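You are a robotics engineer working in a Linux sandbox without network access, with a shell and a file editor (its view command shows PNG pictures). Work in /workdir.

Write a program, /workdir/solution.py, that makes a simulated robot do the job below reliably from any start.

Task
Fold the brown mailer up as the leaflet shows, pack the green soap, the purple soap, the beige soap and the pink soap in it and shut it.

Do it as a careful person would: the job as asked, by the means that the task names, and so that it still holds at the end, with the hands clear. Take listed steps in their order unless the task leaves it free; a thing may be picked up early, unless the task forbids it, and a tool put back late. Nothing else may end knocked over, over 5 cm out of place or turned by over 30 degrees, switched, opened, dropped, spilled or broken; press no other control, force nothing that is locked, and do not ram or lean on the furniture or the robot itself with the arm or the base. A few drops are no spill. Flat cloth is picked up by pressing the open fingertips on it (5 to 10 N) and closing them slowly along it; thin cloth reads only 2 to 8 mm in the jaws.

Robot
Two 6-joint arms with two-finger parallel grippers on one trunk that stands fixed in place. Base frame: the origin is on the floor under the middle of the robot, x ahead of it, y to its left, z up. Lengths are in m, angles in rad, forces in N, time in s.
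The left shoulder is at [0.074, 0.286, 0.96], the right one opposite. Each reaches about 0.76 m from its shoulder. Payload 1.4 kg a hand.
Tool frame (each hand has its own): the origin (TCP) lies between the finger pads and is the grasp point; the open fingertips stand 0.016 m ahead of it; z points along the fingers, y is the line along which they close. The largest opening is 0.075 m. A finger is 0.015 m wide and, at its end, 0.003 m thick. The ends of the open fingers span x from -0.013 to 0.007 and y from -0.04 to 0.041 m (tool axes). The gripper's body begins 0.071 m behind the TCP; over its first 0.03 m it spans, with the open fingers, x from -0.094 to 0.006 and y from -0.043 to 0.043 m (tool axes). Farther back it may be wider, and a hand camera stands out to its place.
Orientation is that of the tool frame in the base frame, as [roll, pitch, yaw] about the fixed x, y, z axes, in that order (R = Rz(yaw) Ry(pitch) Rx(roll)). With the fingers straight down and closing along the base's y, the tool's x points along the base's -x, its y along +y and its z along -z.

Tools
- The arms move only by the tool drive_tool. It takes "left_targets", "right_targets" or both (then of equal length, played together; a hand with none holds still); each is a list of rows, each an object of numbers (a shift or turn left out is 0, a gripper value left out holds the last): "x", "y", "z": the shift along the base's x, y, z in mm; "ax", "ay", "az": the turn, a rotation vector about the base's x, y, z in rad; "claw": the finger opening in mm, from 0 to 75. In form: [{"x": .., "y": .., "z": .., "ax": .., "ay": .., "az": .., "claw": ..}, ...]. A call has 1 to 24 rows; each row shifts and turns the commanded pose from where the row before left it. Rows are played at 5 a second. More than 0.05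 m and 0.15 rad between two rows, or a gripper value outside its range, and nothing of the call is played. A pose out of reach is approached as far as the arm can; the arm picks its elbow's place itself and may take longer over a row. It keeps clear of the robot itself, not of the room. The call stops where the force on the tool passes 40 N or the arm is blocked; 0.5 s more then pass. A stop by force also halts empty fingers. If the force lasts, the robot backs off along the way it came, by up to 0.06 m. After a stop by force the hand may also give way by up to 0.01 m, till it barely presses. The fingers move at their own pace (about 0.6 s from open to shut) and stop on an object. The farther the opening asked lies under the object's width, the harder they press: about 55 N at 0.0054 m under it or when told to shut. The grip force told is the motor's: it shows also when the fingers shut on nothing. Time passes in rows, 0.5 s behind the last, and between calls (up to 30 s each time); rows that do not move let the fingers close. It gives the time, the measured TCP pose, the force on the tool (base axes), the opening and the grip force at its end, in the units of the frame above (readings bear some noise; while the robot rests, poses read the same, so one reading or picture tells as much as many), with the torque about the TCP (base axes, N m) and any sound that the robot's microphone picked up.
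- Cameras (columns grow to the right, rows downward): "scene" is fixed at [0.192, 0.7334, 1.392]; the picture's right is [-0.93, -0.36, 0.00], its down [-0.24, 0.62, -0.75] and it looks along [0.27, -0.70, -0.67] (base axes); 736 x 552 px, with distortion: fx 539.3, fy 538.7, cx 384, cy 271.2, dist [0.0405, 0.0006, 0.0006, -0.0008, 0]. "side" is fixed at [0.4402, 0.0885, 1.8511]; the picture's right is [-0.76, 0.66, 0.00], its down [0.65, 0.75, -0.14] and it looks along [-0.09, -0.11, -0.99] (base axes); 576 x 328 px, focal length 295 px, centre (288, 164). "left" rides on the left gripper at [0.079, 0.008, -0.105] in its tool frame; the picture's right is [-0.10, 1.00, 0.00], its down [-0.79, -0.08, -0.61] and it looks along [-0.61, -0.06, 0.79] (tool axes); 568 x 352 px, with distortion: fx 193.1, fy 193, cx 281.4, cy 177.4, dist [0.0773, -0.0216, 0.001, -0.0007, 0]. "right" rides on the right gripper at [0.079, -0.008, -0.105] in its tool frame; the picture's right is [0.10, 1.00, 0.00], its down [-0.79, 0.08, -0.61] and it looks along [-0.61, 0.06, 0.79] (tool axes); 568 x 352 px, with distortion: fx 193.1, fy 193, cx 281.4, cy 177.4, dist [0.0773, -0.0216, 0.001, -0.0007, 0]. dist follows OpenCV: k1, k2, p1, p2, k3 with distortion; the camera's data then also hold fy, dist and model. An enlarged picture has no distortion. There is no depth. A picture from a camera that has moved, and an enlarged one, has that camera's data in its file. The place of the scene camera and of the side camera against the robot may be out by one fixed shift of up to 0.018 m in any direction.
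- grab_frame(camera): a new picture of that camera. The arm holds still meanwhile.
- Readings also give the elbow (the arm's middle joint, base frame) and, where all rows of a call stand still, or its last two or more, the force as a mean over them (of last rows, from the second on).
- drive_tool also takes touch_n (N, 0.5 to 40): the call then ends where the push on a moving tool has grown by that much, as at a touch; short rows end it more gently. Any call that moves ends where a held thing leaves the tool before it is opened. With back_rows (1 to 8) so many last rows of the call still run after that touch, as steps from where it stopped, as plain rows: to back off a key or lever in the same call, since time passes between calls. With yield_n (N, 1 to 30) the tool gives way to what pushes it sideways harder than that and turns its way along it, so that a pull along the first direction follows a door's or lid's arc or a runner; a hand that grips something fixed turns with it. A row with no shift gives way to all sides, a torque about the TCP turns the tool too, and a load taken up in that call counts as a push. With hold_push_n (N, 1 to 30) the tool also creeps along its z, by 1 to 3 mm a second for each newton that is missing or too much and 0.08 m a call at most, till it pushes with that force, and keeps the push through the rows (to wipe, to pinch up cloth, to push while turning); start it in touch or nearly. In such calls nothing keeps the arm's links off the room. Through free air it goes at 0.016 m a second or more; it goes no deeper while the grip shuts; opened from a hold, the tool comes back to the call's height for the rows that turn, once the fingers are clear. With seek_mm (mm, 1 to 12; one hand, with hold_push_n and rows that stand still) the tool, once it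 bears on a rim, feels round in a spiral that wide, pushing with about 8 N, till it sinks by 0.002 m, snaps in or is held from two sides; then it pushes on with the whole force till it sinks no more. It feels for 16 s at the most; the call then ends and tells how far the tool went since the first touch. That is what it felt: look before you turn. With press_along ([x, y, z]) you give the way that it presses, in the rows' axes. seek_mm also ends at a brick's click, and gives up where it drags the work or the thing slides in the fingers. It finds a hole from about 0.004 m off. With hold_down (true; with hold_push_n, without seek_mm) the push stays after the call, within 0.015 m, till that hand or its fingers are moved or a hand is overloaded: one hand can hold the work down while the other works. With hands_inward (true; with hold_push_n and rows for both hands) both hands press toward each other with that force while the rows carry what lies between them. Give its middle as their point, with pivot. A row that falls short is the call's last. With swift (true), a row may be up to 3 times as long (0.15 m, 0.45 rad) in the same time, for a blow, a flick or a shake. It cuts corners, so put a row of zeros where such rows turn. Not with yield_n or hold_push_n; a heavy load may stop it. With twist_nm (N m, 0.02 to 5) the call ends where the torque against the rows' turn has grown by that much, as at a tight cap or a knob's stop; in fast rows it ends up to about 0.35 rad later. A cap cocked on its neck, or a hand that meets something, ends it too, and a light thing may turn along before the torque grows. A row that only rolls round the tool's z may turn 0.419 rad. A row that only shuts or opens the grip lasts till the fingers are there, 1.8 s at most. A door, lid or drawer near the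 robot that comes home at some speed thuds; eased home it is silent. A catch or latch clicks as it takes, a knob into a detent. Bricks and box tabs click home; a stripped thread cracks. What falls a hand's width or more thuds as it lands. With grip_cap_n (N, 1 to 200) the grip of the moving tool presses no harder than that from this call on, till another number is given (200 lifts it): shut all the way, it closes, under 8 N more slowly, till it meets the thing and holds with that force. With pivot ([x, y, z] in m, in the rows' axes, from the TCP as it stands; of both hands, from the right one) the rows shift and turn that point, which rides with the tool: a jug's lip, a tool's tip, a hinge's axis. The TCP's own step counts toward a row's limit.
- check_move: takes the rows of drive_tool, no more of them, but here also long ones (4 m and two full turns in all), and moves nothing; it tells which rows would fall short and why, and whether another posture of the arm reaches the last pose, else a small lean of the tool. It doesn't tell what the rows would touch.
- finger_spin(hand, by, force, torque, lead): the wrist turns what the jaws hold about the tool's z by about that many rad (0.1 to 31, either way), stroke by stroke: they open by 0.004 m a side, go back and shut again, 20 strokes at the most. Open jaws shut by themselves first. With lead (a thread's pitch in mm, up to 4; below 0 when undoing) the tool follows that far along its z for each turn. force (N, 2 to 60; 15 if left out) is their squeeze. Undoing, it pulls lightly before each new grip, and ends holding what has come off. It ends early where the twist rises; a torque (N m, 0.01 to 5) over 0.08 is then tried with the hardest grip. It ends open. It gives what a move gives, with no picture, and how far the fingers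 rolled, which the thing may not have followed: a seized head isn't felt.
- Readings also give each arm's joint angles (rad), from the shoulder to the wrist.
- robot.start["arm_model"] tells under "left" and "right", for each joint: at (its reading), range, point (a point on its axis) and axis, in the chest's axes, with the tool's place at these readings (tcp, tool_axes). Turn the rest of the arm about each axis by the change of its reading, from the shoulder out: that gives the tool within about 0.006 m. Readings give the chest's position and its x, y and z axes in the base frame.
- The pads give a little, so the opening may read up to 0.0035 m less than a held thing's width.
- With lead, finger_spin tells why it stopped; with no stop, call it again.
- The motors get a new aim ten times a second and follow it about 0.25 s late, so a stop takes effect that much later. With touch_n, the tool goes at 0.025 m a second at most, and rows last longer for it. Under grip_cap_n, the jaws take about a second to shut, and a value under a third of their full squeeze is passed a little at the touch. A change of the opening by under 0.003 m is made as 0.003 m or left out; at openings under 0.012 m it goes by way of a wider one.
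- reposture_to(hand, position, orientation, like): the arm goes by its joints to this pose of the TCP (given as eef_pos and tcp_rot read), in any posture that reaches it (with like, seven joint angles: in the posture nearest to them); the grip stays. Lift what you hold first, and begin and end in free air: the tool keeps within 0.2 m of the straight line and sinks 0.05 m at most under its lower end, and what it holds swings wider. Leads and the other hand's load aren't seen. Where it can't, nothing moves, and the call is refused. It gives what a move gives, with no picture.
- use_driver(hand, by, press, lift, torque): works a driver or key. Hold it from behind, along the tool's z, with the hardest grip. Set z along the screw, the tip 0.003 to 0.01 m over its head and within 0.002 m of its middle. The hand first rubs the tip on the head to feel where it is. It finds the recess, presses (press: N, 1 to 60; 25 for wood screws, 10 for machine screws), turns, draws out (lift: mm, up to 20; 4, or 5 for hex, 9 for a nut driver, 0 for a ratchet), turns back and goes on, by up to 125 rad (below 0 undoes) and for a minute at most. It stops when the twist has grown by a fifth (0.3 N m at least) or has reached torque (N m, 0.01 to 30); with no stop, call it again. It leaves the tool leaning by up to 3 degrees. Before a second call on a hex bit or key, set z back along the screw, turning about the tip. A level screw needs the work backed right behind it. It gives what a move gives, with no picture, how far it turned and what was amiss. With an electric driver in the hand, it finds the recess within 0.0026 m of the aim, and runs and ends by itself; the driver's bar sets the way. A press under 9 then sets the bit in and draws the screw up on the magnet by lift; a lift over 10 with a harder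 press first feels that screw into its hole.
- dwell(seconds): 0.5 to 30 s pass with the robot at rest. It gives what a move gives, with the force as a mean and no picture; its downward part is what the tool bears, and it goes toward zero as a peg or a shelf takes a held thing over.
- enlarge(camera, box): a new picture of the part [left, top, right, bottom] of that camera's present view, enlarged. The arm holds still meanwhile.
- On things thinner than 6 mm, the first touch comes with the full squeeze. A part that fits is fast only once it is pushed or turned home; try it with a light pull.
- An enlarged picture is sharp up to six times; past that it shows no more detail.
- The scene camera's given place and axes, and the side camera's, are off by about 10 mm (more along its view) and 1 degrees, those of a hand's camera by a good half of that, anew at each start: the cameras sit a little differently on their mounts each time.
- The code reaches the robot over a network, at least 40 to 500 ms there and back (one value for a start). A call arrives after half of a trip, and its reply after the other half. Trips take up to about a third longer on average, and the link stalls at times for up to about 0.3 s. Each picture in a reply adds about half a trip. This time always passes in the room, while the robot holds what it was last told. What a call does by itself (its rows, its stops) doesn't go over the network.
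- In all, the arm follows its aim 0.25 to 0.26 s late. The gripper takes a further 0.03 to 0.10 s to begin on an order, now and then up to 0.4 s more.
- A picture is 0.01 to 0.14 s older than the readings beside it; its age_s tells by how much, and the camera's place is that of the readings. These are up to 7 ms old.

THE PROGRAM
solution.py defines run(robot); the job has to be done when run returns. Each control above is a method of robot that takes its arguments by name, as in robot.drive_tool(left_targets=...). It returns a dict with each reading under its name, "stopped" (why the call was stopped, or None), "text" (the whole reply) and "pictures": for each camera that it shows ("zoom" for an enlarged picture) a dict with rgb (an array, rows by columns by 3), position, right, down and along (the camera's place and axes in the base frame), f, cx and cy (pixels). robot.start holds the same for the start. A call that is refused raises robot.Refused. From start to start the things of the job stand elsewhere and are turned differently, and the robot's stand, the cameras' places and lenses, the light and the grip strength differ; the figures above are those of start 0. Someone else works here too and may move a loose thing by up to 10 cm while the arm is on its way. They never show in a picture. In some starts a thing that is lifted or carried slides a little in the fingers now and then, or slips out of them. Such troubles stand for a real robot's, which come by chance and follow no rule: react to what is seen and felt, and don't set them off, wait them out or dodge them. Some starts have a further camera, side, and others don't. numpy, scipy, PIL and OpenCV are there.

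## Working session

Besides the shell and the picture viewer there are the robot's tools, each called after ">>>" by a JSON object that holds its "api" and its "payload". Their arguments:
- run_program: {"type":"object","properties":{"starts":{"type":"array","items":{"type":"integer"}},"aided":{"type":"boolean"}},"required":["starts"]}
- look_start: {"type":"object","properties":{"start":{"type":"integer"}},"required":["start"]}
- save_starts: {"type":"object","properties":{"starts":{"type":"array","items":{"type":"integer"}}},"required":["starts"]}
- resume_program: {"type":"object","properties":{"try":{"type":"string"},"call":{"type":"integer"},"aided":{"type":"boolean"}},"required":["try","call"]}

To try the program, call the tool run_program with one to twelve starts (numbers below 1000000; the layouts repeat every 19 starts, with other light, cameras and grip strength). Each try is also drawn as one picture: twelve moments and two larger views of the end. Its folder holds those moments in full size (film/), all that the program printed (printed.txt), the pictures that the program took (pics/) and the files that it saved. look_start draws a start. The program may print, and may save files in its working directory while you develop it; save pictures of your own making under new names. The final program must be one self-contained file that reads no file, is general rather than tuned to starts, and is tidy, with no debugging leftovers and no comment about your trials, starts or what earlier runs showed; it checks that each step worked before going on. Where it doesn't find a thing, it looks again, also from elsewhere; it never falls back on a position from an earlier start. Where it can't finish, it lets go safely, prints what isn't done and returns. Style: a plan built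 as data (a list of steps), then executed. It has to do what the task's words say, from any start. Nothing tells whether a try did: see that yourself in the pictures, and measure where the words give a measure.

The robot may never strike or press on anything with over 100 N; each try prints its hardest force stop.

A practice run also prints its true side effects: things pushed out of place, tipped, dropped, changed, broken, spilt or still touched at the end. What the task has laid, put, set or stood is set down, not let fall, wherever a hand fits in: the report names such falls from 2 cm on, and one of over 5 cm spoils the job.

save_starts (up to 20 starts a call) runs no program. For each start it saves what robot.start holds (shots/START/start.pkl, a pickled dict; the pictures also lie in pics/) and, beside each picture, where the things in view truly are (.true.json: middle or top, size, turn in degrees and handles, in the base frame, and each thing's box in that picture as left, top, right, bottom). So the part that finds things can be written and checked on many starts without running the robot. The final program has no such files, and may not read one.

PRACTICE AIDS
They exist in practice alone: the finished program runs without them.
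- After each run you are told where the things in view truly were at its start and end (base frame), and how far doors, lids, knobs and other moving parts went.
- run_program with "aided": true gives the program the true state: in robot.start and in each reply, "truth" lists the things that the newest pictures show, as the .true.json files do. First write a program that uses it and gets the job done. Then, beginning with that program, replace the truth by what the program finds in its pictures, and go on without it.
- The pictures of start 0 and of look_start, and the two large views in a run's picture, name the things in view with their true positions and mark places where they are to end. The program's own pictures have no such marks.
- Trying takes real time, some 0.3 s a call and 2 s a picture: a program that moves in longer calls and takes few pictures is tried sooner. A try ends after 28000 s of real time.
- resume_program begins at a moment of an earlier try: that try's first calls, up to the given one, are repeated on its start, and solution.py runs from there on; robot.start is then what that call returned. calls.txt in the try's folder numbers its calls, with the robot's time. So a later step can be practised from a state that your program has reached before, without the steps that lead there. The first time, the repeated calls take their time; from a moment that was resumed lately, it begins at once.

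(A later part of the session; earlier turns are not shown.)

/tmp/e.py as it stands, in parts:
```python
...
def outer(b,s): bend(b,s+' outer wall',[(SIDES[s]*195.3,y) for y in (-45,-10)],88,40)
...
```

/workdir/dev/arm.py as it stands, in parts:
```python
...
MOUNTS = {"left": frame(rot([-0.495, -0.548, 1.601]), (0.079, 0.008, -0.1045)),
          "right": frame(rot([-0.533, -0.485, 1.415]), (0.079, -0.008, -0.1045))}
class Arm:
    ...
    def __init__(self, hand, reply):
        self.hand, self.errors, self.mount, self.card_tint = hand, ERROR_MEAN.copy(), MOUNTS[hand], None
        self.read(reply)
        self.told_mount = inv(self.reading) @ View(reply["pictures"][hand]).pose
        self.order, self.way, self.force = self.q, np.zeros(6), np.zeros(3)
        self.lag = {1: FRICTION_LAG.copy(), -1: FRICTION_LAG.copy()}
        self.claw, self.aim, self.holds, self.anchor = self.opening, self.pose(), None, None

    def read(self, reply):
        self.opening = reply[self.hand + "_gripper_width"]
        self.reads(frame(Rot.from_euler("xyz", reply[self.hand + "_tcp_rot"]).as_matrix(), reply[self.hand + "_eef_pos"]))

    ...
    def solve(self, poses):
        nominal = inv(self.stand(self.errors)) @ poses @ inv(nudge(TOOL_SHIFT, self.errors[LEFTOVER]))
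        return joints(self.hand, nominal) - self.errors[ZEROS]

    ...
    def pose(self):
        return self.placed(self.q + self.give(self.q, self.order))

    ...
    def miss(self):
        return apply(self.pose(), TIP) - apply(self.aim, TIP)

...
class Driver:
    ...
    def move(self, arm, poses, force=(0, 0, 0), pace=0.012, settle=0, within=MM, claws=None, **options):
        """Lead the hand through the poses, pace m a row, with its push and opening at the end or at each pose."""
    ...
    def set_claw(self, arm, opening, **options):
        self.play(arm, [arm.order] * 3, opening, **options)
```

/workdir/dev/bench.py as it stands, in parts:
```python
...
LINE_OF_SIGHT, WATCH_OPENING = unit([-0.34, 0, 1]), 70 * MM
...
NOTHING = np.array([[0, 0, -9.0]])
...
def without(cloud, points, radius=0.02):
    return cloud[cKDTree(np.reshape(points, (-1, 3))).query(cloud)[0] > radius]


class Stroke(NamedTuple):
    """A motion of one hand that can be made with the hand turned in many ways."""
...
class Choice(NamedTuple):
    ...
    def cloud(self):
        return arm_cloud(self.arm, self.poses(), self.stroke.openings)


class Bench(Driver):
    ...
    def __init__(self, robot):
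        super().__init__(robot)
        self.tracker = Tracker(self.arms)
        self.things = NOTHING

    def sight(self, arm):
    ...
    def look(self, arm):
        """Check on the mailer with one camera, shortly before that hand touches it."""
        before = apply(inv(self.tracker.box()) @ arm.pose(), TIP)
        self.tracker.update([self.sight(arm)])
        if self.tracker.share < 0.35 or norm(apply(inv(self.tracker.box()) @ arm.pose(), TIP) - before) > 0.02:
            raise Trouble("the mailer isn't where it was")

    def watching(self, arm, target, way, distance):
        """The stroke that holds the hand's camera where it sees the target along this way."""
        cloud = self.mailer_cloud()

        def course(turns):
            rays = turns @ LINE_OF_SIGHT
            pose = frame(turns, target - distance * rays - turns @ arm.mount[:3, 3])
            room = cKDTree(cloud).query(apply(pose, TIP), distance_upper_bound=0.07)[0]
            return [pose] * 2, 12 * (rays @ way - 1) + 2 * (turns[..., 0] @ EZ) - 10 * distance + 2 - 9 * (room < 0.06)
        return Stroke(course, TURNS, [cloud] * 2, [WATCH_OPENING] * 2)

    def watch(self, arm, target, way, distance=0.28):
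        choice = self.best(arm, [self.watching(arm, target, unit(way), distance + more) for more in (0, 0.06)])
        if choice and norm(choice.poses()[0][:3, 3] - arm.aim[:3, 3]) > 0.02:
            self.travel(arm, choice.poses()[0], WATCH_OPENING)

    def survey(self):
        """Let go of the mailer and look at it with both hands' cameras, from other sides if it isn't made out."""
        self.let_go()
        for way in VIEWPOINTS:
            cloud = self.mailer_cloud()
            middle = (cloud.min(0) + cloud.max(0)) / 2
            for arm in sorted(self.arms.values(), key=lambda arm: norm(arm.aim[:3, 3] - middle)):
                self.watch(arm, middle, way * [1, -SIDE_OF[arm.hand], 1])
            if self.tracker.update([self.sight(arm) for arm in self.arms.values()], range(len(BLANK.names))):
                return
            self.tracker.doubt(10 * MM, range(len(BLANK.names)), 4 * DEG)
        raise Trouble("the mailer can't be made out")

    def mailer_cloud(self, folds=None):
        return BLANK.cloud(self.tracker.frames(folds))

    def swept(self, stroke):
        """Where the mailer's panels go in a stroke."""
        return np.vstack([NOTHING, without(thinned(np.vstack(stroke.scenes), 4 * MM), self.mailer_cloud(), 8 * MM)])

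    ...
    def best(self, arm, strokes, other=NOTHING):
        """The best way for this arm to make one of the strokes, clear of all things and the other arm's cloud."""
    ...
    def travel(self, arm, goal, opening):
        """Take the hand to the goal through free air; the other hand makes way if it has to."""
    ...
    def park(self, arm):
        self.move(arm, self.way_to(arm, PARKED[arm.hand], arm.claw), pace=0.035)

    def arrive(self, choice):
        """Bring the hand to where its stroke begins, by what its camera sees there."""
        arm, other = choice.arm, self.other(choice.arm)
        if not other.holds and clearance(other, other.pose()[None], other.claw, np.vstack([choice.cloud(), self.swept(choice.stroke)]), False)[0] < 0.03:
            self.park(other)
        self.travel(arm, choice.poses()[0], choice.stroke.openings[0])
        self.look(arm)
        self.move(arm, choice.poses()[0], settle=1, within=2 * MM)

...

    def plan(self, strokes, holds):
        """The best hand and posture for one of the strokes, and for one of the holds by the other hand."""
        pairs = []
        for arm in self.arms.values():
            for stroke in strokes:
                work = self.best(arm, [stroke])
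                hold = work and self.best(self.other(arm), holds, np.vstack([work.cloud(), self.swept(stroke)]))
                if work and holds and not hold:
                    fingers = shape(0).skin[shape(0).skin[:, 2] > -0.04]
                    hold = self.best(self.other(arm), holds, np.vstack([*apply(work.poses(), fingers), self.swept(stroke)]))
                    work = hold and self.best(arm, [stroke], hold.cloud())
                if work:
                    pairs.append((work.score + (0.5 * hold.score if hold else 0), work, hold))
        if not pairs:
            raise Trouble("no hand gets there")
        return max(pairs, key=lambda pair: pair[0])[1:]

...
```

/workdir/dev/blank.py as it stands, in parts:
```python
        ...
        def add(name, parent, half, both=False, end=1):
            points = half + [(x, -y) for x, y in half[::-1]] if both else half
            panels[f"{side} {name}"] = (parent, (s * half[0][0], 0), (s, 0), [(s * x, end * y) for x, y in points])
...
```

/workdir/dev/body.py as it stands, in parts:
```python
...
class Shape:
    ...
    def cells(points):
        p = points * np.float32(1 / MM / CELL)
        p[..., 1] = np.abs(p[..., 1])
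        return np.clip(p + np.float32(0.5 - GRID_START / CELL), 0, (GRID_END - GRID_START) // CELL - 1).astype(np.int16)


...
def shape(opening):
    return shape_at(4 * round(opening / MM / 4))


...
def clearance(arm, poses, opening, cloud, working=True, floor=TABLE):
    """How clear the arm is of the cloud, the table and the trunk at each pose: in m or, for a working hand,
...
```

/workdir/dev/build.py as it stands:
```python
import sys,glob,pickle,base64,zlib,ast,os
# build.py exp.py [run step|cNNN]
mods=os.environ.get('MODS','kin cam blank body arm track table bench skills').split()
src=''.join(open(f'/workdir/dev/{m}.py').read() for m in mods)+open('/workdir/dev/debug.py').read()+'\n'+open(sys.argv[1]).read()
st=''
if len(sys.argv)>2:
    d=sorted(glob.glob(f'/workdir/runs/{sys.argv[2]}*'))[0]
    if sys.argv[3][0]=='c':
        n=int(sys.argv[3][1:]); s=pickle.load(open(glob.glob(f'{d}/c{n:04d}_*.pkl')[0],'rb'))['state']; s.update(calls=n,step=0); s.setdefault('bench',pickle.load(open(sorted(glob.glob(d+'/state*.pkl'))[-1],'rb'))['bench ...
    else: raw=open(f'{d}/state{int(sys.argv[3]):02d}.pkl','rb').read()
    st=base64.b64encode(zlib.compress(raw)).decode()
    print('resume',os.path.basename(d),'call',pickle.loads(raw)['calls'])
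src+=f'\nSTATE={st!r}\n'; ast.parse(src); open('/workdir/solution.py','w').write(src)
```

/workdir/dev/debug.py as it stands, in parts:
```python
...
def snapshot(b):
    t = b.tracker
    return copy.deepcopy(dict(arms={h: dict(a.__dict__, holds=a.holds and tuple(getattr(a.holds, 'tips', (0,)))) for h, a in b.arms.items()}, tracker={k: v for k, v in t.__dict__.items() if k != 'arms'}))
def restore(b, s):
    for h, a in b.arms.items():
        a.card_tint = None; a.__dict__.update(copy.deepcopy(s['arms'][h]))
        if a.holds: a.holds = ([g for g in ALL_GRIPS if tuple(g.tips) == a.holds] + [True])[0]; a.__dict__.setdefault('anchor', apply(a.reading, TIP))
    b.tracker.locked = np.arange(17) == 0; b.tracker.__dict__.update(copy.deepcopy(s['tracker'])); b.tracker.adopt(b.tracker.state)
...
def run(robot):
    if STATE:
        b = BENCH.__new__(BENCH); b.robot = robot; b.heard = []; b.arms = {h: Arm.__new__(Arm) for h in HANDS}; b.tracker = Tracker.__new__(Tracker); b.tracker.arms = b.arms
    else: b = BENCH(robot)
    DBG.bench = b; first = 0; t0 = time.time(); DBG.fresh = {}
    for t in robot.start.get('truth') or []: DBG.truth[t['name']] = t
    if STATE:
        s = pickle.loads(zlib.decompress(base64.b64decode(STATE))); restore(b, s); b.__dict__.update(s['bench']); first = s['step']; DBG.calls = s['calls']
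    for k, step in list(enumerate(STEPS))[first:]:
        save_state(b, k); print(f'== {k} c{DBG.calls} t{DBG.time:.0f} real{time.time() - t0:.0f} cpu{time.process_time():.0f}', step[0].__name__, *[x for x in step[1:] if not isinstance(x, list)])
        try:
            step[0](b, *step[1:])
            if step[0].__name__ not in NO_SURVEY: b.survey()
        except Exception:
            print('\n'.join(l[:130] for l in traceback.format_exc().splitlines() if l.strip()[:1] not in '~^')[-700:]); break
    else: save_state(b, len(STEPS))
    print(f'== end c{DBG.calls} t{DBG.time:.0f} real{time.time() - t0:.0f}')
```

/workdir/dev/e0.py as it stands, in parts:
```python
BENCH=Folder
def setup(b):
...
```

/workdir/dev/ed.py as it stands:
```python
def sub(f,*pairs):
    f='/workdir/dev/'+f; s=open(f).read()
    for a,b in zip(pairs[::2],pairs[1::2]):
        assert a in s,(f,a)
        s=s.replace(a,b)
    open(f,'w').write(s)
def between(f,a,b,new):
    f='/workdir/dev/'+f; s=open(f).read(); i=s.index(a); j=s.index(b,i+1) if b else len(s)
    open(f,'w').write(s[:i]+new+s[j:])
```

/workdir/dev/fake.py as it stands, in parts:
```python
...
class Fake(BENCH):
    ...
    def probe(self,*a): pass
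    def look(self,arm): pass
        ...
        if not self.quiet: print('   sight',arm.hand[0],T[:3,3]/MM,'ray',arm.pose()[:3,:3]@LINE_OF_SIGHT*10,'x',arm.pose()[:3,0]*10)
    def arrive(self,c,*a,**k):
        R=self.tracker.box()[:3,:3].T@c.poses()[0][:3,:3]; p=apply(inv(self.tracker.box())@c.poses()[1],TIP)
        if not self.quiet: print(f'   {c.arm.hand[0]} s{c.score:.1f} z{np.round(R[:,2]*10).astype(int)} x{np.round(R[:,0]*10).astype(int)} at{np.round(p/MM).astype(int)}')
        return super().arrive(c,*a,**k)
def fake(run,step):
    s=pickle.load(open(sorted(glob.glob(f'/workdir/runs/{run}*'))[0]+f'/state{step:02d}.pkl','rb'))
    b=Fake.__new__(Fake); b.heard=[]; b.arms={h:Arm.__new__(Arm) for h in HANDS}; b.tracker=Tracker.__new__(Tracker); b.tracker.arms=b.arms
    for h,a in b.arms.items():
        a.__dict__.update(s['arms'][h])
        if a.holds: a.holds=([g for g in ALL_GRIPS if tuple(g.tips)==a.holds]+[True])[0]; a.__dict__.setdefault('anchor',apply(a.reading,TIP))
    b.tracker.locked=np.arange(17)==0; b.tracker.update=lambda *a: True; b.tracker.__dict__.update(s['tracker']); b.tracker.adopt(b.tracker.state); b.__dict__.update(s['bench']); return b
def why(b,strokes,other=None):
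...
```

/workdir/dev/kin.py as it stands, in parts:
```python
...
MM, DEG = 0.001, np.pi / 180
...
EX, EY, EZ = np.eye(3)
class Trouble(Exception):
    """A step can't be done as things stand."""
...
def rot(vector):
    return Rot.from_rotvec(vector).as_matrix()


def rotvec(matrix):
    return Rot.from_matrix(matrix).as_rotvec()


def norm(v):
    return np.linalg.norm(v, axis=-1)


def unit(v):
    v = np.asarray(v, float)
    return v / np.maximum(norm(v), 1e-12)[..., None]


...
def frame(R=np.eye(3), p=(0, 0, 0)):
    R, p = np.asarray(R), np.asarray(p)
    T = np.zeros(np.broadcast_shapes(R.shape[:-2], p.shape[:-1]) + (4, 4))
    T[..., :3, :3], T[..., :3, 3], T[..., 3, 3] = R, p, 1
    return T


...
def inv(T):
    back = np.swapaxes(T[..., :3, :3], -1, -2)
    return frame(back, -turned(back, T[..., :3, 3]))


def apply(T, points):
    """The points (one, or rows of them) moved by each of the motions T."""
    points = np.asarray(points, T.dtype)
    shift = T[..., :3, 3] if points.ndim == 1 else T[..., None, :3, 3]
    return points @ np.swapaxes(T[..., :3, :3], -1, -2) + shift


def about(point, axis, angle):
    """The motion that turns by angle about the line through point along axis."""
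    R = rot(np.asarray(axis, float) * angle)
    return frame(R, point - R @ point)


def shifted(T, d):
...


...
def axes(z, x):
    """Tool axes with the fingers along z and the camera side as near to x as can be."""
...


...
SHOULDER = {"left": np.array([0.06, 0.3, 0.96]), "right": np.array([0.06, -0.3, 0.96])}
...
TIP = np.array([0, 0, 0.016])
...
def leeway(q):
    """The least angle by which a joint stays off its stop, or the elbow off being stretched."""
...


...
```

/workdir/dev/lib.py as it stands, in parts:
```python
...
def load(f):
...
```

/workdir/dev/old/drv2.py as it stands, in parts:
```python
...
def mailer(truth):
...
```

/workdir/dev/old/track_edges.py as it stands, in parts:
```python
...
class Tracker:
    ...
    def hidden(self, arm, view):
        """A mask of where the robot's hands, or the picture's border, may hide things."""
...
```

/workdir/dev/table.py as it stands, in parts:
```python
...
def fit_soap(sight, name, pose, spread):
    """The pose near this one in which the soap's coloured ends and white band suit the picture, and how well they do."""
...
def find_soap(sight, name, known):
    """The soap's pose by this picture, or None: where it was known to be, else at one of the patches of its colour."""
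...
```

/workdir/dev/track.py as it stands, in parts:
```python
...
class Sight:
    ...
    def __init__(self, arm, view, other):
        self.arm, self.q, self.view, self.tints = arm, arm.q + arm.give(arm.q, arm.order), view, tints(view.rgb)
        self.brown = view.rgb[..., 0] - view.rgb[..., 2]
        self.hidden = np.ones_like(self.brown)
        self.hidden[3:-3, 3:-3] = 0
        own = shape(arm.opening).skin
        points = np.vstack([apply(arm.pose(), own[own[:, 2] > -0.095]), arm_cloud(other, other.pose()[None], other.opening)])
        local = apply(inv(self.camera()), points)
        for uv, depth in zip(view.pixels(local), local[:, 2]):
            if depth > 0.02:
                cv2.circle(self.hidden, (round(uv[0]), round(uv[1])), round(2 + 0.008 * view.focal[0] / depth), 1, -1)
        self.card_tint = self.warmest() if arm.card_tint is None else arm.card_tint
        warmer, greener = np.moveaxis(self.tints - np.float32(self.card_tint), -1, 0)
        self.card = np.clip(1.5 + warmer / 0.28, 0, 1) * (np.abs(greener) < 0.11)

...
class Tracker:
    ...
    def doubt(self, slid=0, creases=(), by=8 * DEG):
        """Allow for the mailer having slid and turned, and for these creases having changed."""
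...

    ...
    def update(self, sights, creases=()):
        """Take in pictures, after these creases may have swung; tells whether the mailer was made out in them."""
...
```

```bash
cd /workdir; cat > dev/pack.py <<'E'


# ---------------------------------------------------------------- packing

SLOTS = dict(zip(SOAP_TINTS, np.array([(-33, 26, 11), (33, 26, 11), (-33, -19, 11), (33, -19, 11)]) * MM))
SOAP_GRIP, SOAP_OPENING, SOAP_HELD, SOAP_LET_GO = 20, 66 * MM, 44 * MM, 58 * MM
SOAP_VIEWPOINTS = np.array([(0.3, 0, -0.9), (0.4, 0.6, -0.7), (0.4, -0.6, -0.7), (0.75, 0, -0.65)])
SOAP_TURNS = np.array([rot(EX * lean) @ axes(-EZ, -EY) for lean in np.arange(0, 50, 3) * DEG])


class Load(NamedTuple):
    name: str
    held: np.ndarray    # the soap's pose in the tool's frame
    origin: np.ndarray  # the tool's pose when it took the soap


class Packer(Folder):
    """The ways in which the hands find the soaps and put them in the mailer."""

    def note_soaps(self, sight, names):
        """Take these soaps' places from the picture; one that lies in the mailer is packed."""
        for name in names:
            self.soaps[name] = pose = find_soap(sight, name, self.soaps[name])
            if pose is not None and np.all(np.abs(apply(inv(self.tracker.box()), pose[:3, 3])[:2]) < (0.055, 0.04)):
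                self.packed.add(name)

    def seek(self, name):
        """Look for the soap where it was last, then on the tray, in the mailer and between the two."""
        box, last = self.tracker.box()[:3, 3], self.soaps[name]
        targets = [] if last is None else [last[:3, 3]]
        for way in SOAP_VIEWPOINTS:
            for target in targets + [self.tray, box, (self.tray + box) / 2]:
                if norm(target - box) < 0.07:
                    way = unit(way + 0.25 * self.tracker.box()[:3, 1] - EZ)
                arm = self.watcher(target, way, 0.24)
                sight = self.sight(arm)
                self.tracker.update([sight])
                self.note_soaps(sight, [name])
                if self.soaps[name] is not None:
                    return
        raise Trouble(f"the {name} is nowhere to be seen")

    def putting(self, name, held):
        """Tool poses that take the soap, so held, from above the mailer down into its place."""
        x, y, z = SLOTS[name]
        way = [(x, -25 * MM, 0.08), (x, y - 6 * MM, z + 0.022), (x, y - 5 * MM, z + 4 * MM), (x, y, z)]
        return [self.tracker.box() @ frame(p=place) @ inv(held) for place in way]

    def packing(self, name, flip, tips):
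        """The stroke that takes the soap by its ends, with the fingertips at this place on it, and puts it in the mailer."""
        def course(turns):
            local = frame(turns, tips - turns @ TIP)
            taken = self.soaps[name] @ frame(rot(EZ * flip)) @ local
            return [shifted(taken, 0.055 * EZ), taken, *self.putting(name, inv(local))], -3 * turns[..., 2, 2] - 100 * norm(tips + 3 * MM * EZ)
        return Stroke(course, SOAP_TURNS, [self.mailer_cloud()] * 6, [SOAP_OPENING] * 2 + [SOAP[0]] * 3 + [SOAP_LET_GO], (flip, tips))

    def packings(self, name):
        return [self.packing(name, flip, np.array([0, y, z]) * MM) for flip in (0, np.pi) for y in (0, -7) for z in (-3, 0)]

    def take(self, name):
        """Pick the soap up, in a grip that also suits its place in the mailer."""
        work, _ = self.plan(self.packings(name), [])
        arm = work.arm
        self.clear_for(work)
        self.travel(arm, work.poses()[0], SOAP_OPENING)
        for _ in range(3):
            self.soaps[name], _ = fit_soap(self.sight(arm), name, self.soaps[name], NEARBY)
            if self.soaps[name] is None:
                raise Trouble(f"the {name} isn't where it was")
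            off = norm(work.poses()[0][:3, 3] - arm.aim[:3, 3])
            self.move(arm, work.poses()[0], settle=1, within=2 * MM)
            if off < 8 * MM:
                break
        above, taken = work.poses()[:2]
        self.move(arm, shifted(taken, 0.022 * EZ), pace=0.01, settle=1, within=2 * MM)
        self.move(arm, taken, pace=0.008, settle=1)
        self.probe(arm, f'at soap miss{arm.miss() / MM}')
        self.set_claw(arm, SOAP_HELD, grip_cap_n=SOAP_GRIP)
        self.set_claw(arm, SOAP_HELD)
        if not 47 * MM < arm.opening < 54 * MM:
            self.move(arm, [taken, above], claws=SOAP_OPENING)
            self.soaps[name] = None
            raise Trouble(f"the fingers missed the {name}")
        arm.load = Load(name, inv(taken) @ self.soaps[name] @ frame(rot(EZ * work.stroke.about[0])), taken)
        self.soaps[name] = None
        self.move(arm, shifted(taken, 0.07 * EZ))

    def put(self, arm):
        """Carry the held soap to the mailer, see how it sits in the fingers, and set it down."""
        name, held, _ = arm.load
        self.travel(arm, self.putting(name, held)[0], SOAP_HELD)
        sight = self.look(arm)
        sight.hidden[:] = 0
        seen, _ = fit_soap(sight, name, arm.pose() @ held, IN_HAND)
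        if arm.opening < 47 * MM:
            arm.load = None
            raise Trouble(f"the {name} has slipped out")
        slid = 0 if seen is None else seen[:3, 3] - (arm.pose() @ held)[:3, 3]
        print('   slid', None if seen is None else self.tracker.box()[:3, :3].T @ slid / MM, None if seen is None else rotvec((inv(arm.pose() @ held) @ seen)[:3, :3]) / DEG)
        poses = shifted(np.array(self.putting(name, held)), -slid)
        self.move(arm, poses[0], settle=1, within=2 * MM)
        self.move(arm, poses[1], pace=0.01, settle=2, within=2 * MM)
        self.move(arm, poses[2:], [0 * EZ, -3 * EZ], pace=0.005)
        self.probe(arm, f'put miss{arm.miss() / MM}')
        if arm.miss()[2] > 9 * MM:
            self.move(arm, poses[1::-1])
            raise Trouble(f"something is in the way of the {name}")
        self.set_claw(arm, SOAP_LET_GO)
        arm.load, self.soaps[name] = None, self.tracker.box() @ frame(p=SLOTS[name])
        self.move(arm, poses[[1, 0]])
        self.tracker.doubt(3 * MM)

    def pack(self, name):
        if not any(arm.load for arm in self.arms.values()):
            if self.soaps[name] is None:
                self.seek(name)
            if name in self.packed:
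                return
            self.take(name)
        self.put(next(arm for arm in self.arms.values() if arm.load))
        self.seek(name)
E
cat > /tmp/p.py <<'E'
exec(open('dev/ed.py').read())
sub('arm.py','self.claw, self.aim, self.holds, self.anchor = self.opening, self.pose(), None, None','self.claw, self.aim, self.holds, self.anchor, self.load = self.opening, self.pose(), None, None, None')
sub('track.py','''        own = shape(arm.opening).skin
''','''        own = np.vstack([shape(arm.opening).skin, apply(arm.load.held, SOAP_SKIN) if arm.load else NOTHING])
''')
sub('bench.py','''        self.things = NOTHING
''','''        self.fixed, self.tray, self.soaps, self.packed = NOTHING, None, dict.fromkeys(SOAP_TINTS), set()

    @property
    def things(self):
        """Points on all that is on the table besides the mailer and what is in it."""
        loose = [apply(pose, SOAP_SKIN[::3]) for name, pose in self.soaps.items() if pose is not None and name not in self.packed]
        return np.vstack([self.fixed, *loose])
''','''        before = apply(inv(self.tracker.box()) @ arm.pose(), TIP)
        self.tracker.update([self.sight(arm)])
''','''        sight = self.sight(arm)
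        before = apply(inv(self.tracker.box()) @ arm.pose(), TIP)
        self.tracker.update([sight])
''','''            raise Trouble("the mailer isn't where it was")
''','''            raise Trouble("the mailer isn't where it was")
        return sight
''')
between('bench.py','    def watch(','    def survey','''    def watch(self, arms, target, way, distance=0.28):
        """Of these arms, take the one that gets there best to where it sees the target; gives that arm."""
        strokes = [self.watching(target, unit(way), distance + more) for more in (0, 0.06)]
        choice = max(filter(None, (self.best(arm, strokes) for arm in arms if not arm.load)), key=lambda choice: choice.score, default=None)
        if choice and norm(choice.poses()[0][:3, 3] - choice.arm.aim[:3, 3]) > 0.02:
            self.travel(choice.arm, choice.poses()[0], WATCH_OPENING)
        return choice.arm if choice else arms[0]

''')
sub('bench.py','def watching(self, arm, target','def watching(self, target','turns @ arm.mount[:3, 3])','turns @ MOUNTS["left"][:3, 3])','self.watch(arm, middle','self.watch([arm], middle')
between('bench.py','    def arrive(','        self.travel(arm, choice.poses()[0], choice.stroke','''    def clear_for(self, choice):
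        """Take the other hand away, if it is idle and near the stroke."""
        other, busy = self.other(choice.arm), np.vstack([choice.cloud(), self.swept(choice.stroke)])
        if not other.holds and clearance(other, other.pose()[None], other.claw, busy, False)[0] < 0.03:
            self.park(other)

    def arrive(self, choice):
        """Bring the hand to where its stroke begins, by what its camera sees there."""
        arm = choice.arm
        self.clear_for(choice)
''')
sub('pack.py','arm = self.watcher(target, way, 0.24)','arm = self.watch(list(self.arms.values()), target, way, 0.24)')
sub('build.py','bench skills','bench skills pack'); sub('fake.py','bench skills','bench skills pack',"b.__dict__.update(s['bench']); return b","b.fixed,b.tray,b.soaps,b.packed=NOTHING,None,dict.fromkeys(SOAP_TINTS),set(); b.__dict__.update(s['bench']); return b","        a.__dict__.update(s['arms'][h])","        a.load=None; a.__dict__.update(s['arms'][h])")
sub('debug.py',"a.card_tint = None; a.__dict__","a.card_tint = a.load = None; a.__dict__","b.tracker.arms = b.arms\n","b.tracker.arms = b.arms; b.fixed, b.tray, b.soaps, b.packed = NOTHING, None, dict.fromkeys(SOAP_TINTS), set()\n",
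 "dict(a.__dict__, holds=","dict(a.__dict__, load=a.load and tuple(a.load), holds=","        if a.holds: a.holds = (","        if a.load: a.load = Load(*a.load)\n        if a.holds: a.holds = (")
sub('e0.py','BENCH=Folder','BENCH=Packer')
E
python3 /tmp/p.py; cat > /tmp/t.py <<'E'
exec(open('/workdir/dev/fake.py').read())
b=fake('055',6); b.quiet=True
def truth(s):
    t={}
    for f in glob.glob(f'/workdir/shots/{s}/**/*.true.json',recursive=True):
        j=json.load(open(f)); j=j if isinstance(j,list) else j.get('things',j)
        t.update({x['name']:x for x in j})
    return t
if __name__=='__main__':
  t=truth(11); print({k:(v.get('centre'),v.get('yaw')) for k,v in t.items() if 'soap' in k or 'tray' in k})
  for n in SOAP_TINTS: b.soaps[n]=frame(rot(EZ*t[n]['yaw']*DEG),t[n]['centre'])
  for yaw in (-90,-40):
    b.tracker.place[:]=0.42,0.08,yaw*DEG
    for n in ('green soap','beige soap'): why(b,b.packings(n)[:4])
E
python3 /tmp/t.py
```

```text
{'green soap': ([0.428, -0.239, 0.754], 149.0), 'purple soap': ([0.358, -0.204, 0.754], 152.0), 'beige soap': ([0.396, -0.303, 0.754], 155.0), 'pink soap': ([0.326, -0.269, 0.754], 158.0), 'green soap tray': ([0.377, -0.254, 0.745], 154.0)}
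[0. 0.] n17 | l reach0 +trunk0 clear0 best0.0 both0 | r reach0 +trunk0 clear0 best0.0 both0
[0. 0.] n17 | l reach0 +trunk0 clear0 best0.0 both0 | r reach0 +trunk0 clear0 best0.0 both0
[0. 0.] n17 | l reach0 +trunk0 clear0 best0.0 both0 | r reach0 +trunk0 clear0 best0.0 both0
[0. 0.] n17 | l reach0 +trunk0 clear0 best0.0 both0 | r reach0 +trunk0 clear0 best0.0 both0
[0. 0.] n17 | l reach0 +trunk0 clear0 best0.3 both0 | r reach0 +trunk0 clear0 best0.5 both0
[0. 0.] n17 | l reach0 +trunk0 clear0 best0.7 both0 | r reach0 +trunk0 clear0 best0.7 both0
[0. 0.] n17 | l reach0 +trunk0 clear0 best0.4 both0 | r reach0 +trunk0 clear0 best0.4 both0
[0. 0.] n17 | l reach0 +trunk0 clear0 best0.4 both0 | r reach0 +trunk0 clear0 best0.4 both0
[0. 0.] n17 | l reach0 +trunk0 clear0 best0.0 both0 | r reach0 +trunk0 clear0 best0.0 both0
[0. 0.] n17 | l reach0 +trunk0 clear0 best0.0 both0 | r reach0 +trunk0 clear0 best0.0 both0
[0. 0.] n17 | l reach0 +trunk0 clear0 best0.0 both0 | r reach0 +trunk0 clear0 best0.0 both0
[0. 0.] n17 | l reach0 +trunk0 clear0 best0.0 both0 | r reach0 +trunk0 clear0 best0.0 both0
[0. 0.] n17 | l reach0 +trunk0 clear0 best0.7 both0 | r reach2 +trunk2 clear0 best0.3 both0 [ 5.   3.   0.2 -4.4 -6.  -6.8]
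[0. 0.] n17 | l reach0 +trunk0 clear0 best0.9 both0 | r reach2 +trunk2 clear0 best0.6 both0 [ 5.   3.   0.2 -4.1 -5.8 -6.6]
[0. 0.] n17 | l reach0 +trunk0 clear0 best0.9 both0 | r reach2 +trunk2 clear0 best0.0 both0 [ 5.   3.   0.4 -5.  -6.6 -7.3]
[0. 0.] n17 | l reach0 +trunk0 clear2 best1.1 both0 | r reach2 +trunk2 clear0 best0.0 both0 [ 5.   3.   0.6 -4.7 -6.4 -7.2]
```

```bash
cd /workdir; cat > /tmp/t2.py <<'E'
__name__='x'; exec(open('/tmp/t.py').read())
t=truth(11); np.set_printoptions(precision=2)
for n in SOAP_TINTS: b.soaps[n]=frame(rot(EZ*t[n]['yaw']*DEG),t[n]['centre'])
b.tracker.place[:]=0.42,0.08,-90*DEG
print(b.tracker.folds/DEG)
for k in (0,4):
    st=b.packings('green soap')[k]; P=np.array(st.course(st.turns)[0]); arm=b.arms['right']
    for i in (4,13): print(arm.solve(P[[0,1,2,5],i]))
# pure geometry
class A: pass
for name in ('green soap','beige soap'):
  for flipcam in (1,-1):
    for y,z in ((0,-3),(-7,0),(-13,0),(-13,3)):
        turns=np.array([rot(EX*l)@axes(-EZ,-EY*flipcam) for l in np.arange(0,50,4)*DEG]); local=frame(turns,np.array([0,y,z])*MM-turns@TIP)
        o=[]
        for P,op in zip(b.putting(name,inv(local)),(52,52,52,58)):
            h=shape(op*MM); c=h.cells(apply(inv(P).astype(np.float32),b.mailer_cloud())); o.append(h.gap[c[...,0],c[...,1],c[...,2]].min(1))
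        print(name,flipcam,y,z,np.round(np.min(o,0).astype(float)/MM).astype(int))
E
python3 /tmp/t2.py
```

```text
[-0.   89.5  90.    0.   -3.38 89.5  89.5  89.5  83.5  96.2   0.   89.5  89.5  89.5  83.5  96.2   0.  ]
[[ 0.15  0.58  1.72  1.04 -0.16  2.26]
 [ 0.15  0.69  1.79  0.86 -0.16  2.26]
 [ 0.87  1.35  0.23  1.49 -0.15  0.85]
 [ 0.81  1.49  0.23  1.34 -0.14  0.79]]
[[ 0.3   0.95  1.19  1.61 -0.43  2.52]
 [ 0.3   1.05  1.24  1.47 -0.43  2.52]
 [ 1.01  0.86  1.27  0.67 -0.55  0.89]
 [ 0.93  1.09  1.13  0.53 -0.52  0.8 ]]
[[ 0.17  0.54  1.79  0.75  0.16 -0.86]
 [ 0.17  0.66  1.85  0.56  0.16 -0.86]
 [ 0.87  1.35  0.23  1.49 -0.15  0.85]
 [ 0.81  1.49  0.23  1.34 -0.14  0.79]]
[[-0.03  0.38  2.14  0.31  0.57 -0.95]
 [-0.03  0.54  2.2   0.1   0.57 -0.95]
 [ 1.01  0.86  1.27  0.67 -0.55  0.89]
 [ 0.93  1.09  1.13  0.53 -0.52  0.8 ]]
green soap 1 0 -3 [0 0 0 0 0 0 0 0 0 0 0 0 0]
green soap 1 -7 0 [0 0 0 0 0 0 0 0 0 0 0 0 0]
green soap 1 -13 0 [0 0 0 0 0 0 0 0 0 2 2 0 0]
green soap 1 -13 3 [0 0 0 0 0 0 0 0 0 2 2 0 0]
green soap -1 0 -3 [0 0 0 0 0 0 0 0 0 0 0 0 0]
green soap -1 -7 0 [0 0 0 0 0 0 0 0 0 0 0 0 0]
green soap -1 -13 0 [0 0 0 0 0 0 0 0 0 0 0 0 0]
green soap -1 -13 3 [0 0 0 0 0 0 0 0 0 0 0 0 0]
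beige soap 1 0 -3 [0 0 0 0 2 4 3 2 0 0 0 0 0]
beige soap 1 -7 0 [0 0 0 4 6 6 2 0 0 0 0 0 0]
beige soap 1 -13 0 [0 0 4 6 2 0 0 0 0 0 0 0 0]
beige soap 1 -13 3 [0 0 4 6 4 0 0 0 0 0 0 0 0]
beige soap -1 0 -3 [0 0 0 0 0 0 0 0 0 0 0 0 0]
beige soap -1 -7 0 [0 0 0 0 0 0 0 0 0 0 0 0 0]
beige soap -1 -13 0 [0 0 0 0 0 0 0 0 0 0 0 0 0]
beige soap -1 -13 3 [0 0 0 0 0 0 0 0 0 0 0 0 0]
```

```bash
cd /workdir; cat > /tmp/t2.py <<'E'
__name__='x'; exec(open('/tmp/t.py').read())
np.set_printoptions(precision=2)
for s in range(19):
    t=truth(s); o=f'{s:2d} tray {t["green soap tray"]["centre"][:2]} {t["green soap tray"]["yaw"]:5.0f}'
    for n,lean in zip(SOAP_TINTS,(38,38,18,18)):
        S=frame(rot(EZ*t[n]['yaw']*DEG),t[n]['centre']); o+=' |'
        for flips in ((0,180),(90,270)):
          for arm in (b.arms['right'],):
            best=-9
            for flip in flips:
                turn=rot(EX*lean*DEG)@axes(-EZ,-EY); P=S@frame(rot(EZ*flip*DEG))@frame(turn,np.array([0,-10,0])*MM-turn@TIP)
                best=max(best,leeway(arm.solve(np.array([P,shifted(P,0.06*EZ)]))).min())
            o+=f' {best:5.2f}'
    print(o)
E
python3 /tmp/t2.py
```

```text
Traceback (most recent call last):
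  File "/tmp/t2.py", line 4, in <module>
    t=truth(s); o=f'{s:2d} tray {t["green soap tray"]["centre"][:2]} {t["green soap tray"]["yaw"]:5.0f}'
                                 ~^^^^^^^^^^^^^^^^^^^
KeyError: 'green soap tray'
```

```bash
cd /workdir; sed -i 's/t=truth(s); o=/t=truth(s); t["green soap tray"]=[v for k,v in t.items() if "tray" in k][0]; o=/' /tmp/t2.py; python3 /tmp/t2.py
```

```text
Traceback (most recent call last):
  File "/tmp/t2.py", line 4, in <module>
    t=truth(s); t["green soap tray"]=[v for k,v in t.items() if "tray" in k][0]; o=f'{s:2d} tray {t["green soap tray"]["centre"][:2]} {t["green soap tray"]["yaw"]:5.0f}'
                                     ~~~~~~~~~~~~~~~~~~~~~~~~~~~~~~~~~~~~~~~^^^
IndexError: list index out of range
```

```bash
cd /workdir; sed -i 's/t=truth(s); t\["green soap tray"\]=.*; o=f.*$/t=truth(s); o=f"{s:2d} {t['"'"'green soap'"'"']['"'"'centre'"'"'][:2]} {t['"'"'green soap'"'"']['"'"'yaw'"'"']:5.0f}"/' /tmp/t2.py; python3 /tmp/t2.py
```

```text
 0 [0.52, -0.24]   100 |  0.75  0.27 |  0.76  0.30 |  0.70  0.59 |  0.71  0.46
 1 [0.524, -0.123]  -177 |  0.32  0.65 |  0.56  0.83 |  0.23  0.43 |  0.44  0.66
 2 [0.367, -0.236]  -153 |  0.49  0.37 |  0.50  0.14 |  0.76  0.79 |  0.65  0.65
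 3 [0.506, -0.086]   122 |  0.68  0.20 |  0.70  0.12 |  0.61  0.51 |  0.64  0.52
 4 [0.467, -0.165]   115 |  0.83  0.40 |  0.79  0.24 |  0.78  0.69 |  0.81  0.53
 5 [0.427, -0.162]   -24 |  0.80  0.81 |  0.60  0.71 |  0.53  0.53 |  0.30  0.35
 6 [0.525, -0.14]    38 |  0.36  0.66 | -0.13  0.45 |  0.37  0.48 | -0.13  0.16
 7 [0.457, -0.007]   168 |  0.57  0.54 |  0.73  0.66 |  0.49  0.53 |  0.67  0.69
 8 [0.494, -0.227]   -15 |  0.57  0.78 |  0.24  0.60 |  0.39  0.47 | -0.13  0.17
 9 [0.416, -0.196]   -47 |  0.66  0.76 |  0.78  0.72 |  0.57  0.51 |  0.43  0.40
10 [0.436, -0.173]   -24 |  0.78  0.81 |  0.57  0.70 |  0.51  0.52 |  0.27  0.33
11 [0.428, -0.239]   149 |  0.82  0.76 |  0.55  0.56 |  0.76  0.82 |  0.65  0.55
12 [0.327, -0.282]   -89 |  0.16  0.14 |  0.25  0.47 |  0.82  0.48 |  0.79  0.72
13 [0.527, -0.05]   -55 |  0.58 -0.13 |  0.50 -0.05 | -0.13 -0.13 | -0.13 -0.13
14 [0.376, -0.126]   112 |  0.54  0.31 |  0.60  0.52 |  0.61  0.40 |  0.67  0.62
15 [0.554, -0.214]    86 |  0.65  0.25 |  0.59  0.24 |  0.60  0.47 |  0.54  0.42
16 [0.449, -0.226]    -2 |  0.48  0.71 |  0.31  0.73 |  0.55  0.64 |  0.25  0.42
17 [0.41, -0.206]   -37 |  0.70  0.82 |  0.72  0.77 |  0.60  0.58 |  0.43  0.44
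18 [0.527, -0.079]   -14 |  0.44  0.52 | -0.02  0.32 | -0.13 -0.13 | -0.13 -0.13
```

```bash
cd /workdir; cat > /tmp/t2.py <<'E'
__name__='x'; exec(open('/tmp/t.py').read())
np.set_printoptions(precision=2)
for s in (6,8,13,18):
    t=truth(s)
    for n in SOAP_TINTS:
        S=frame(rot(EZ*t[n]['yaw']*DEG),t[n]['centre']); o=f"{s} {n[:3]} {t[n]['centre'][:2]} {t[n]['yaw']:.0f}"
        for flips in ((0,180),(90,270)):
          for arm in b.arms.values():
            ok=[]
            for lean in range(0,61,3):
              best=-9
              for flip in flips:
                turn=rot(EX*lean*DEG)@axes(-EZ,-EY); P=S@frame(rot(EZ*flip*DEG))@frame(turn,np.array([0,-10,0])*MM-turn@TIP)
                best=max(best,leeway(arm.solve(np.array([P,shifted(P,0.05*EZ)]))).min())
              if best>0.07: ok.append(lean)
            o+=f' | {"LW"[flips[0]>0]}{arm.hand[0]} {ok[:1]+ok[-1:]}'
        print(o)
E
python3 /tmp/t2.py
```

```text
6 gre [0.525, -0.14] 38 | Ll [36, 60] | Lr [0, 60] | Wl [] | Wr [6, 60]
6 pur [0.582, -0.087] 41 | Ll [39, 60] | Lr [] | Wl [] | Wr [21, 60]
6 bei [0.476, -0.087] 44 | Ll [21, 60] | Lr [0, 60] | Wl [] | Wr [0, 60]
6 pin [0.533, -0.034] 47 | Ll [21, 60] | Lr [39, 60] | Wl [] | Wr [15, 60]
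8 gre [0.494, -0.227] -15 | Ll [] | Lr [0, 60] | Wl [57, 60] | Wr [0, 60]
8 pur [0.571, -0.241] -12 | Ll [] | Lr [0, 60] | Wl [] | Wr [9, 60]
8 bei [0.507, -0.157] -9 | Ll [57, 60] | Lr [0, 60] | Wl [42, 60] | Wr [0, 60]
8 pin [0.584, -0.171] -6 | Ll [] | Lr [33, 60] | Wl [] | Wr [15, 60]
13 gre [0.527, -0.05] -55 | Ll [] | Lr [12, 60] | Wl [24, 60] | Wr []
13 pur [0.577, -0.11] -52 | Ll [] | Lr [18, 60] | Wl [42, 60] | Wr [51, 60]
13 bei [0.583, -0.004] -49 | Ll [] | Lr [30, 60] | Wl [30, 60] | Wr []
13 pin [0.633, -0.064] -46 | Ll [] | Lr [36, 60] | Wl [45, 60] | Wr []
18 gre [0.527, -0.079] -14 | Ll [] | Lr [12, 60] | Wl [30, 60] | Wr [12, 60]
18 pur [0.604, -0.092] -11 | Ll [] | Lr [42, 60] | Wl [45, 60] | Wr [27, 60]
18 bei [0.539, -0.008] -8 | Ll [39, 60] | Lr [27, 60] | Wl [21, 60] | Wr [24, 60]
18 pin [0.616, -0.021] -5 | Ll [] | Lr [] | Wl [39, 60] | Wr [39, 60]
```

```bash
cd /workdir; cat > dev/pack.py <<'E'


# ---------------------------------------------------------------- packing

class Slot(NamedTuple):
    """A soap's place in the mailer, where the fingertips lie on it (mm), and the leans that keep the hand off the lid."""

    place: tuple
    tips: tuple
    leans: tuple


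class Load(NamedTuple):
    """A soap in a hand; its poses are turned so that the fingers close along their x."""

    name: str
    turn: float
    held: np.ndarray
    origin: np.ndarray
    goal: np.ndarray    # where it is to lie, if not in the mailer


SLOTS = dict(zip(SOAP_TINTS, [Slot((x, 26, 11), (0, -11, 0), (39, 42)) for x in (-32, 32)]
                 + [Slot((x, -19, 11), (0, -5, -2), (21, 18, 24)) for x in (-32, 32)]))
SOAP_GRIP, SOAP_ROOM, SOAP_SQUEEZE, SOAP_LET_GO = 20, 14 * MM, 8 * MM, 6 * MM
SOAP_VIEWPOINTS = np.array([(0.3, 0, -0.9), (0.4, 0.6, -0.7), (0.4, -0.6, -0.7), (0.75, 0, -0.65)])


def span(turn):
    return np.abs(rot(EZ * turn) @ SOAP)[0]


class Packer(Folder):
    """The ways in which the hands find the soaps and put them in the mailer."""

    def note_soaps(self, sight, names):
        """Take these soaps' places from the picture; one that lies in the mailer is packed."""
        for name in names:
            self.soaps[name] = pose = find_soap(sight, name, self.soaps[name])
            if pose is not None and np.all(np.abs(apply(inv(self.tracker.box()), pose[:3, 3])[:2]) < (0.055, 0.04)):
                self.packed.add(name)

    def seek(self, name):
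        """Look for the soap where it was last, then on the tray, in the mailer and between the two."""
        box, tray, last = self.tracker.box(), MAP[self.tray].mean(0), self.soaps[name]
        for way in SOAP_VIEWPOINTS:
            for target in ([] if last is None else [last[:3, 3]]) + [tray, box[:3, 3], (tray + box[:3, 3]) / 2]:
                inside = norm(target - box[:3, 3]) < 0.07
                sight = self.sight(self.watch(list(self.arms.values()), target, way + inside * (0.6 * box[:3, 1] - EZ), 0.24))
                self.tracker.update([sight])
                self.note_soaps(sight, [name])
                if self.soaps[name] is not None:
                    return
        raise Trouble(f"the {name} is nowhere to be seen")

    def putting(self, name, goal, held):
        """Tool poses that take the soap, so held, from above its goal down onto it."""
        if goal is None:
            x, y, z = SLOTS[name].place
            way = self.tracker.box() @ frame(p=np.array([(x, -25, 80), (x, y - 6, z + 22), (x, y - 5, z + 4), (x, y, z)]) * MM)
        else:
            way = shifted(goal, np.outer([60, 22, 4, 0], EZ) * MM)
        return [pose @ inv(held) for pose in way]

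    def moving(self, name, turn, tips, leans, goal=None):
        """The stroke that takes the soap, with the fingertips at this place on it, and sets it down."""
        def course(turns):
            local = frame(turns, np.array(tips) * MM - turns @ TIP)
            taken = self.soaps[name] @ frame(rot(EZ * turn)) @ local
            return [shifted(taken, 0.055 * EZ), taken, *self.putting(name, goal, inv(local))], -turns[..., 2, 2]
        turns = np.array([rot(EX * lean * DEG) @ axes(-EZ, -EY) for lean in leans])
        scenes = [self.mailer_cloud()] * 3 + [NOTHING] * 3
        return Stroke(course, turns, scenes, [span(turn) + SOAP_ROOM] * 2 + [span(turn)] * 4, (turn, goal))

    def packings(self, name):
        return [self.moving(name, turn, *SLOTS[name][1:]) for turn in (0, np.pi)]

    def shiftings(self, name):
        """Strokes that lay the soap on the nearest free part of the tray, turned so that it can be packed from there."""
        others = [pose[:3, 3] for each, pose in self.soaps.items() if pose is not None and each != name] + [NOTHING[0]]
        free = without(MAP[ndimage.binary_erosion(self.tray, iterations=8)] * [1, 1, 0] + ON_TRAY * EZ, others, 0.07)
        if not len(free):
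            return []
        place = free[np.argmin(norm(free - SHOULDER["right"]))]
        outward = np.arctan2(*(place - SHOULDER["right"])[1::-1]) - np.pi / 2
        return [self.moving(name, turn * DEG, (0, 0, -2), range(0, 49, 6), frame(rot(EZ * (outward + aside * DEG)), place))
                for turn in (0, 90, 180, 270) for aside in ((55, -55) if turn % 180 else (0,))]

    def take(self, name):
        """Pick the soap up, in a grip that also suits the place where it is to go."""
        try:
            work, _ = self.plan(self.packings(name))
        except Trouble:
            work, _ = self.plan(self.shiftings(name))
        arm, (turn, goal) = work.arm, work.stroke.about
        self.clear_for(work)
        self.travel(arm, work.poses()[0], span(turn) + SOAP_ROOM)
        for _ in range(3):
            self.soaps[name], _ = fit_soap(self.sight(arm), name, self.soaps[name], NEARBY)
            if self.soaps[name] is None:
                raise Trouble(f"the {name} isn't where it was")
            off = norm(work.poses()[0][:3, 3] - arm.aim[:3, 3])
            self.move(arm, work.poses()[0], settle=1, within=2 * MM)
            if off < 8 * MM:
                break
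        (above, taken), origin = work.poses()[:2], self.soaps[name] @ frame(rot(EZ * turn))
        self.move(arm, shifted(taken, 0.022 * EZ), pace=0.01, settle=1, within=2 * MM)
        self.move(arm, taken, pace=0.008, settle=1)
        self.probe(arm, f'at soap miss{arm.miss() / MM}')
        for _ in range(2):
            self.set_claw(arm, span(turn) - SOAP_SQUEEZE, grip_cap_n=SOAP_GRIP)
        self.soaps[name] = None
        if abs(arm.opening + MM - span(turn)) > 4 * MM:
            self.move(arm, [taken, above], claws=span(turn) + SOAP_ROOM)
            raise Trouble(f"the fingers missed the {name}")
        arm.load = Load(name, turn, inv(taken) @ origin, origin, goal)
        self.move(arm, shifted(taken, 0.07 * EZ))

    def put(self, arm):
        """Carry the held soap to its goal, see how it sits in the fingers, and set it down."""
        name, turn, held, _, goal = arm.load
        self.travel(arm, self.putting(name, goal, held)[0], arm.claw)
        sight = self.look(arm) if goal is None else self.sight(arm)
        if arm.opening < span(turn) - 5 * MM:
            arm.load = None
            raise Trouble(f"the {name} has slipped out")
        sight.hidden[:], expected = 0, arm.pose() @ held
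        seen, _ = fit_soap(sight, name, expected @ frame(rot(-EZ * turn)), IN_HAND)
        slid = 0 if seen is None else seen[:3, 3] - expected[:3, 3]
        print('   slid', None if seen is None else (self.tracker.box()[:3, :3].T @ slid / MM, rotvec((inv(expected) @ seen)[:3, :3]) / DEG))
        poses = shifted(np.array(self.putting(name, goal, held)), -slid)
        self.move(arm, poses[0], settle=1, within=2 * MM)
        self.move(arm, poses[1], pace=0.01, settle=2, within=2 * MM)
        self.move(arm, poses[2:], [0 * EZ, -3 * EZ], pace=0.005)
        self.probe(arm, f'put miss{arm.miss() / MM}')
        if arm.miss()[2] > 9 * MM:
            self.move(arm, poses[1::-1])
            raise Trouble(f"something is in the way of the {name}")
        self.set_claw(arm, span(turn) + SOAP_LET_GO)
        arm.load, self.soaps[name] = None, shifted(poses[-1], slid) @ held @ frame(rot(-EZ * turn))
        self.move(arm, poses[1::-1])
        self.tracker.doubt(3 * MM)

    def pack(self, name):
        """Take the soap a step on its way into the mailer, and see where it lies then."""
        if not any(arm.load for arm in self.arms.values()):
            if self.soaps[name] is None:
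                return self.seek(name)
            self.take(name)
        self.put(next(arm for arm in self.arms.values() if arm.load))
        self.seek(name)
E
cat > /tmp/p.py <<'E'
exec(open('dev/ed.py').read())
sub('bench.py','def plan(self, strokes, holds):','def plan(self, strokes, holds=()):')
sub('track.py','apply(arm.load.held, SOAP_SKIN) if','apply(arm.load.held @ frame(rot(-EZ * arm.load.turn)), SOAP_SKIN) if')
E
python3 /tmp/p.py; cat > /tmp/t2.py <<'E'
__name__='x'; exec(open('/tmp/t.py').read())
def tray_of(t):
    mid=np.mean([t[n]['centre'] for n in SOAP_TINTS],0); yaw=np.angle(np.mean([np.exp(1j*t[n]['yaw']*DEG) for n in SOAP_TINTS]))
    return (np.abs((MAP-mid)@rot(EZ*yaw))[...,:2]<(0.085,0.08)).all(-1)
if 1:
  t=truth(11)
  for n in SOAP_TINTS: b.soaps[n]=frame(rot(EZ*t[n]['yaw']*DEG),t[n]['centre'])
  for yaw in (-20,-40,-55,-70,-90):
    print('yaw',yaw)
    for x in (0.32,0.38,0.44,0.5):
        o=''
        for y in (0.0,0.06,0.12,0.18,0.24,0.3):
            b.tracker.place[:]=x,y,yaw*DEG; r=[]
            for n in SOAP_TINTS:
                try: r.append(b.plan(b.packings(n))[0].arm.hand[0])
                except Trouble: r.append('.')
            o+=' '+''.join(r)
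        print(x,o)
E
python3 /tmp/t2.py
```

```text
yaw -20
0.32  rrrr rrrr rrrr rrrr rrrr .l..
0.38  rrrr rrrr rrrr rrrr rr.. .l..
0.44  rrrr rrrr rrrr rr.. .l.. .l..
0.5  rrrr rrrr rrr. .l.. .l.. .l..
yaw -40
0.32  .r.r .r.r .r.r .r.r .r.r .l..
0.38  rrrr rrrr rrrr rrrr rr.. .l..
0.44  rrrr rrrr rrrr rr.. .l.. .l..
0.5  rrrr rrrr rr.. .l.. .l.. .l..
yaw -55
0.32  ...r ...r ...r ...r .... ....
0.38  rrrr rrrr rrrr rrrr .r.. .l..
0.44  rrrr rrrr rrrr rr.. .l.. .l..
0.5  rrrr rrrr rr.. .l.. .l.. .l..
yaw -70
0.32  .... .... .... .... .... ....
0.38  .rrr .rrr .rrr .r.r .r.. .l..
0.44  rrrr rrrr rrrr .r.. .l.. .l..
0.5  rrrr rrrr rr.r .l.. .l.. .l..
yaw -90
0.32  .... .... .... .... .... ....
0.38  ..rr ..rr ..rr ...r .... ....
0.44  rrrr rrrr rr.r .r.. .l.. .l..
0.5  rrrr rr.r .r.. .l.. .l.. .l..
```

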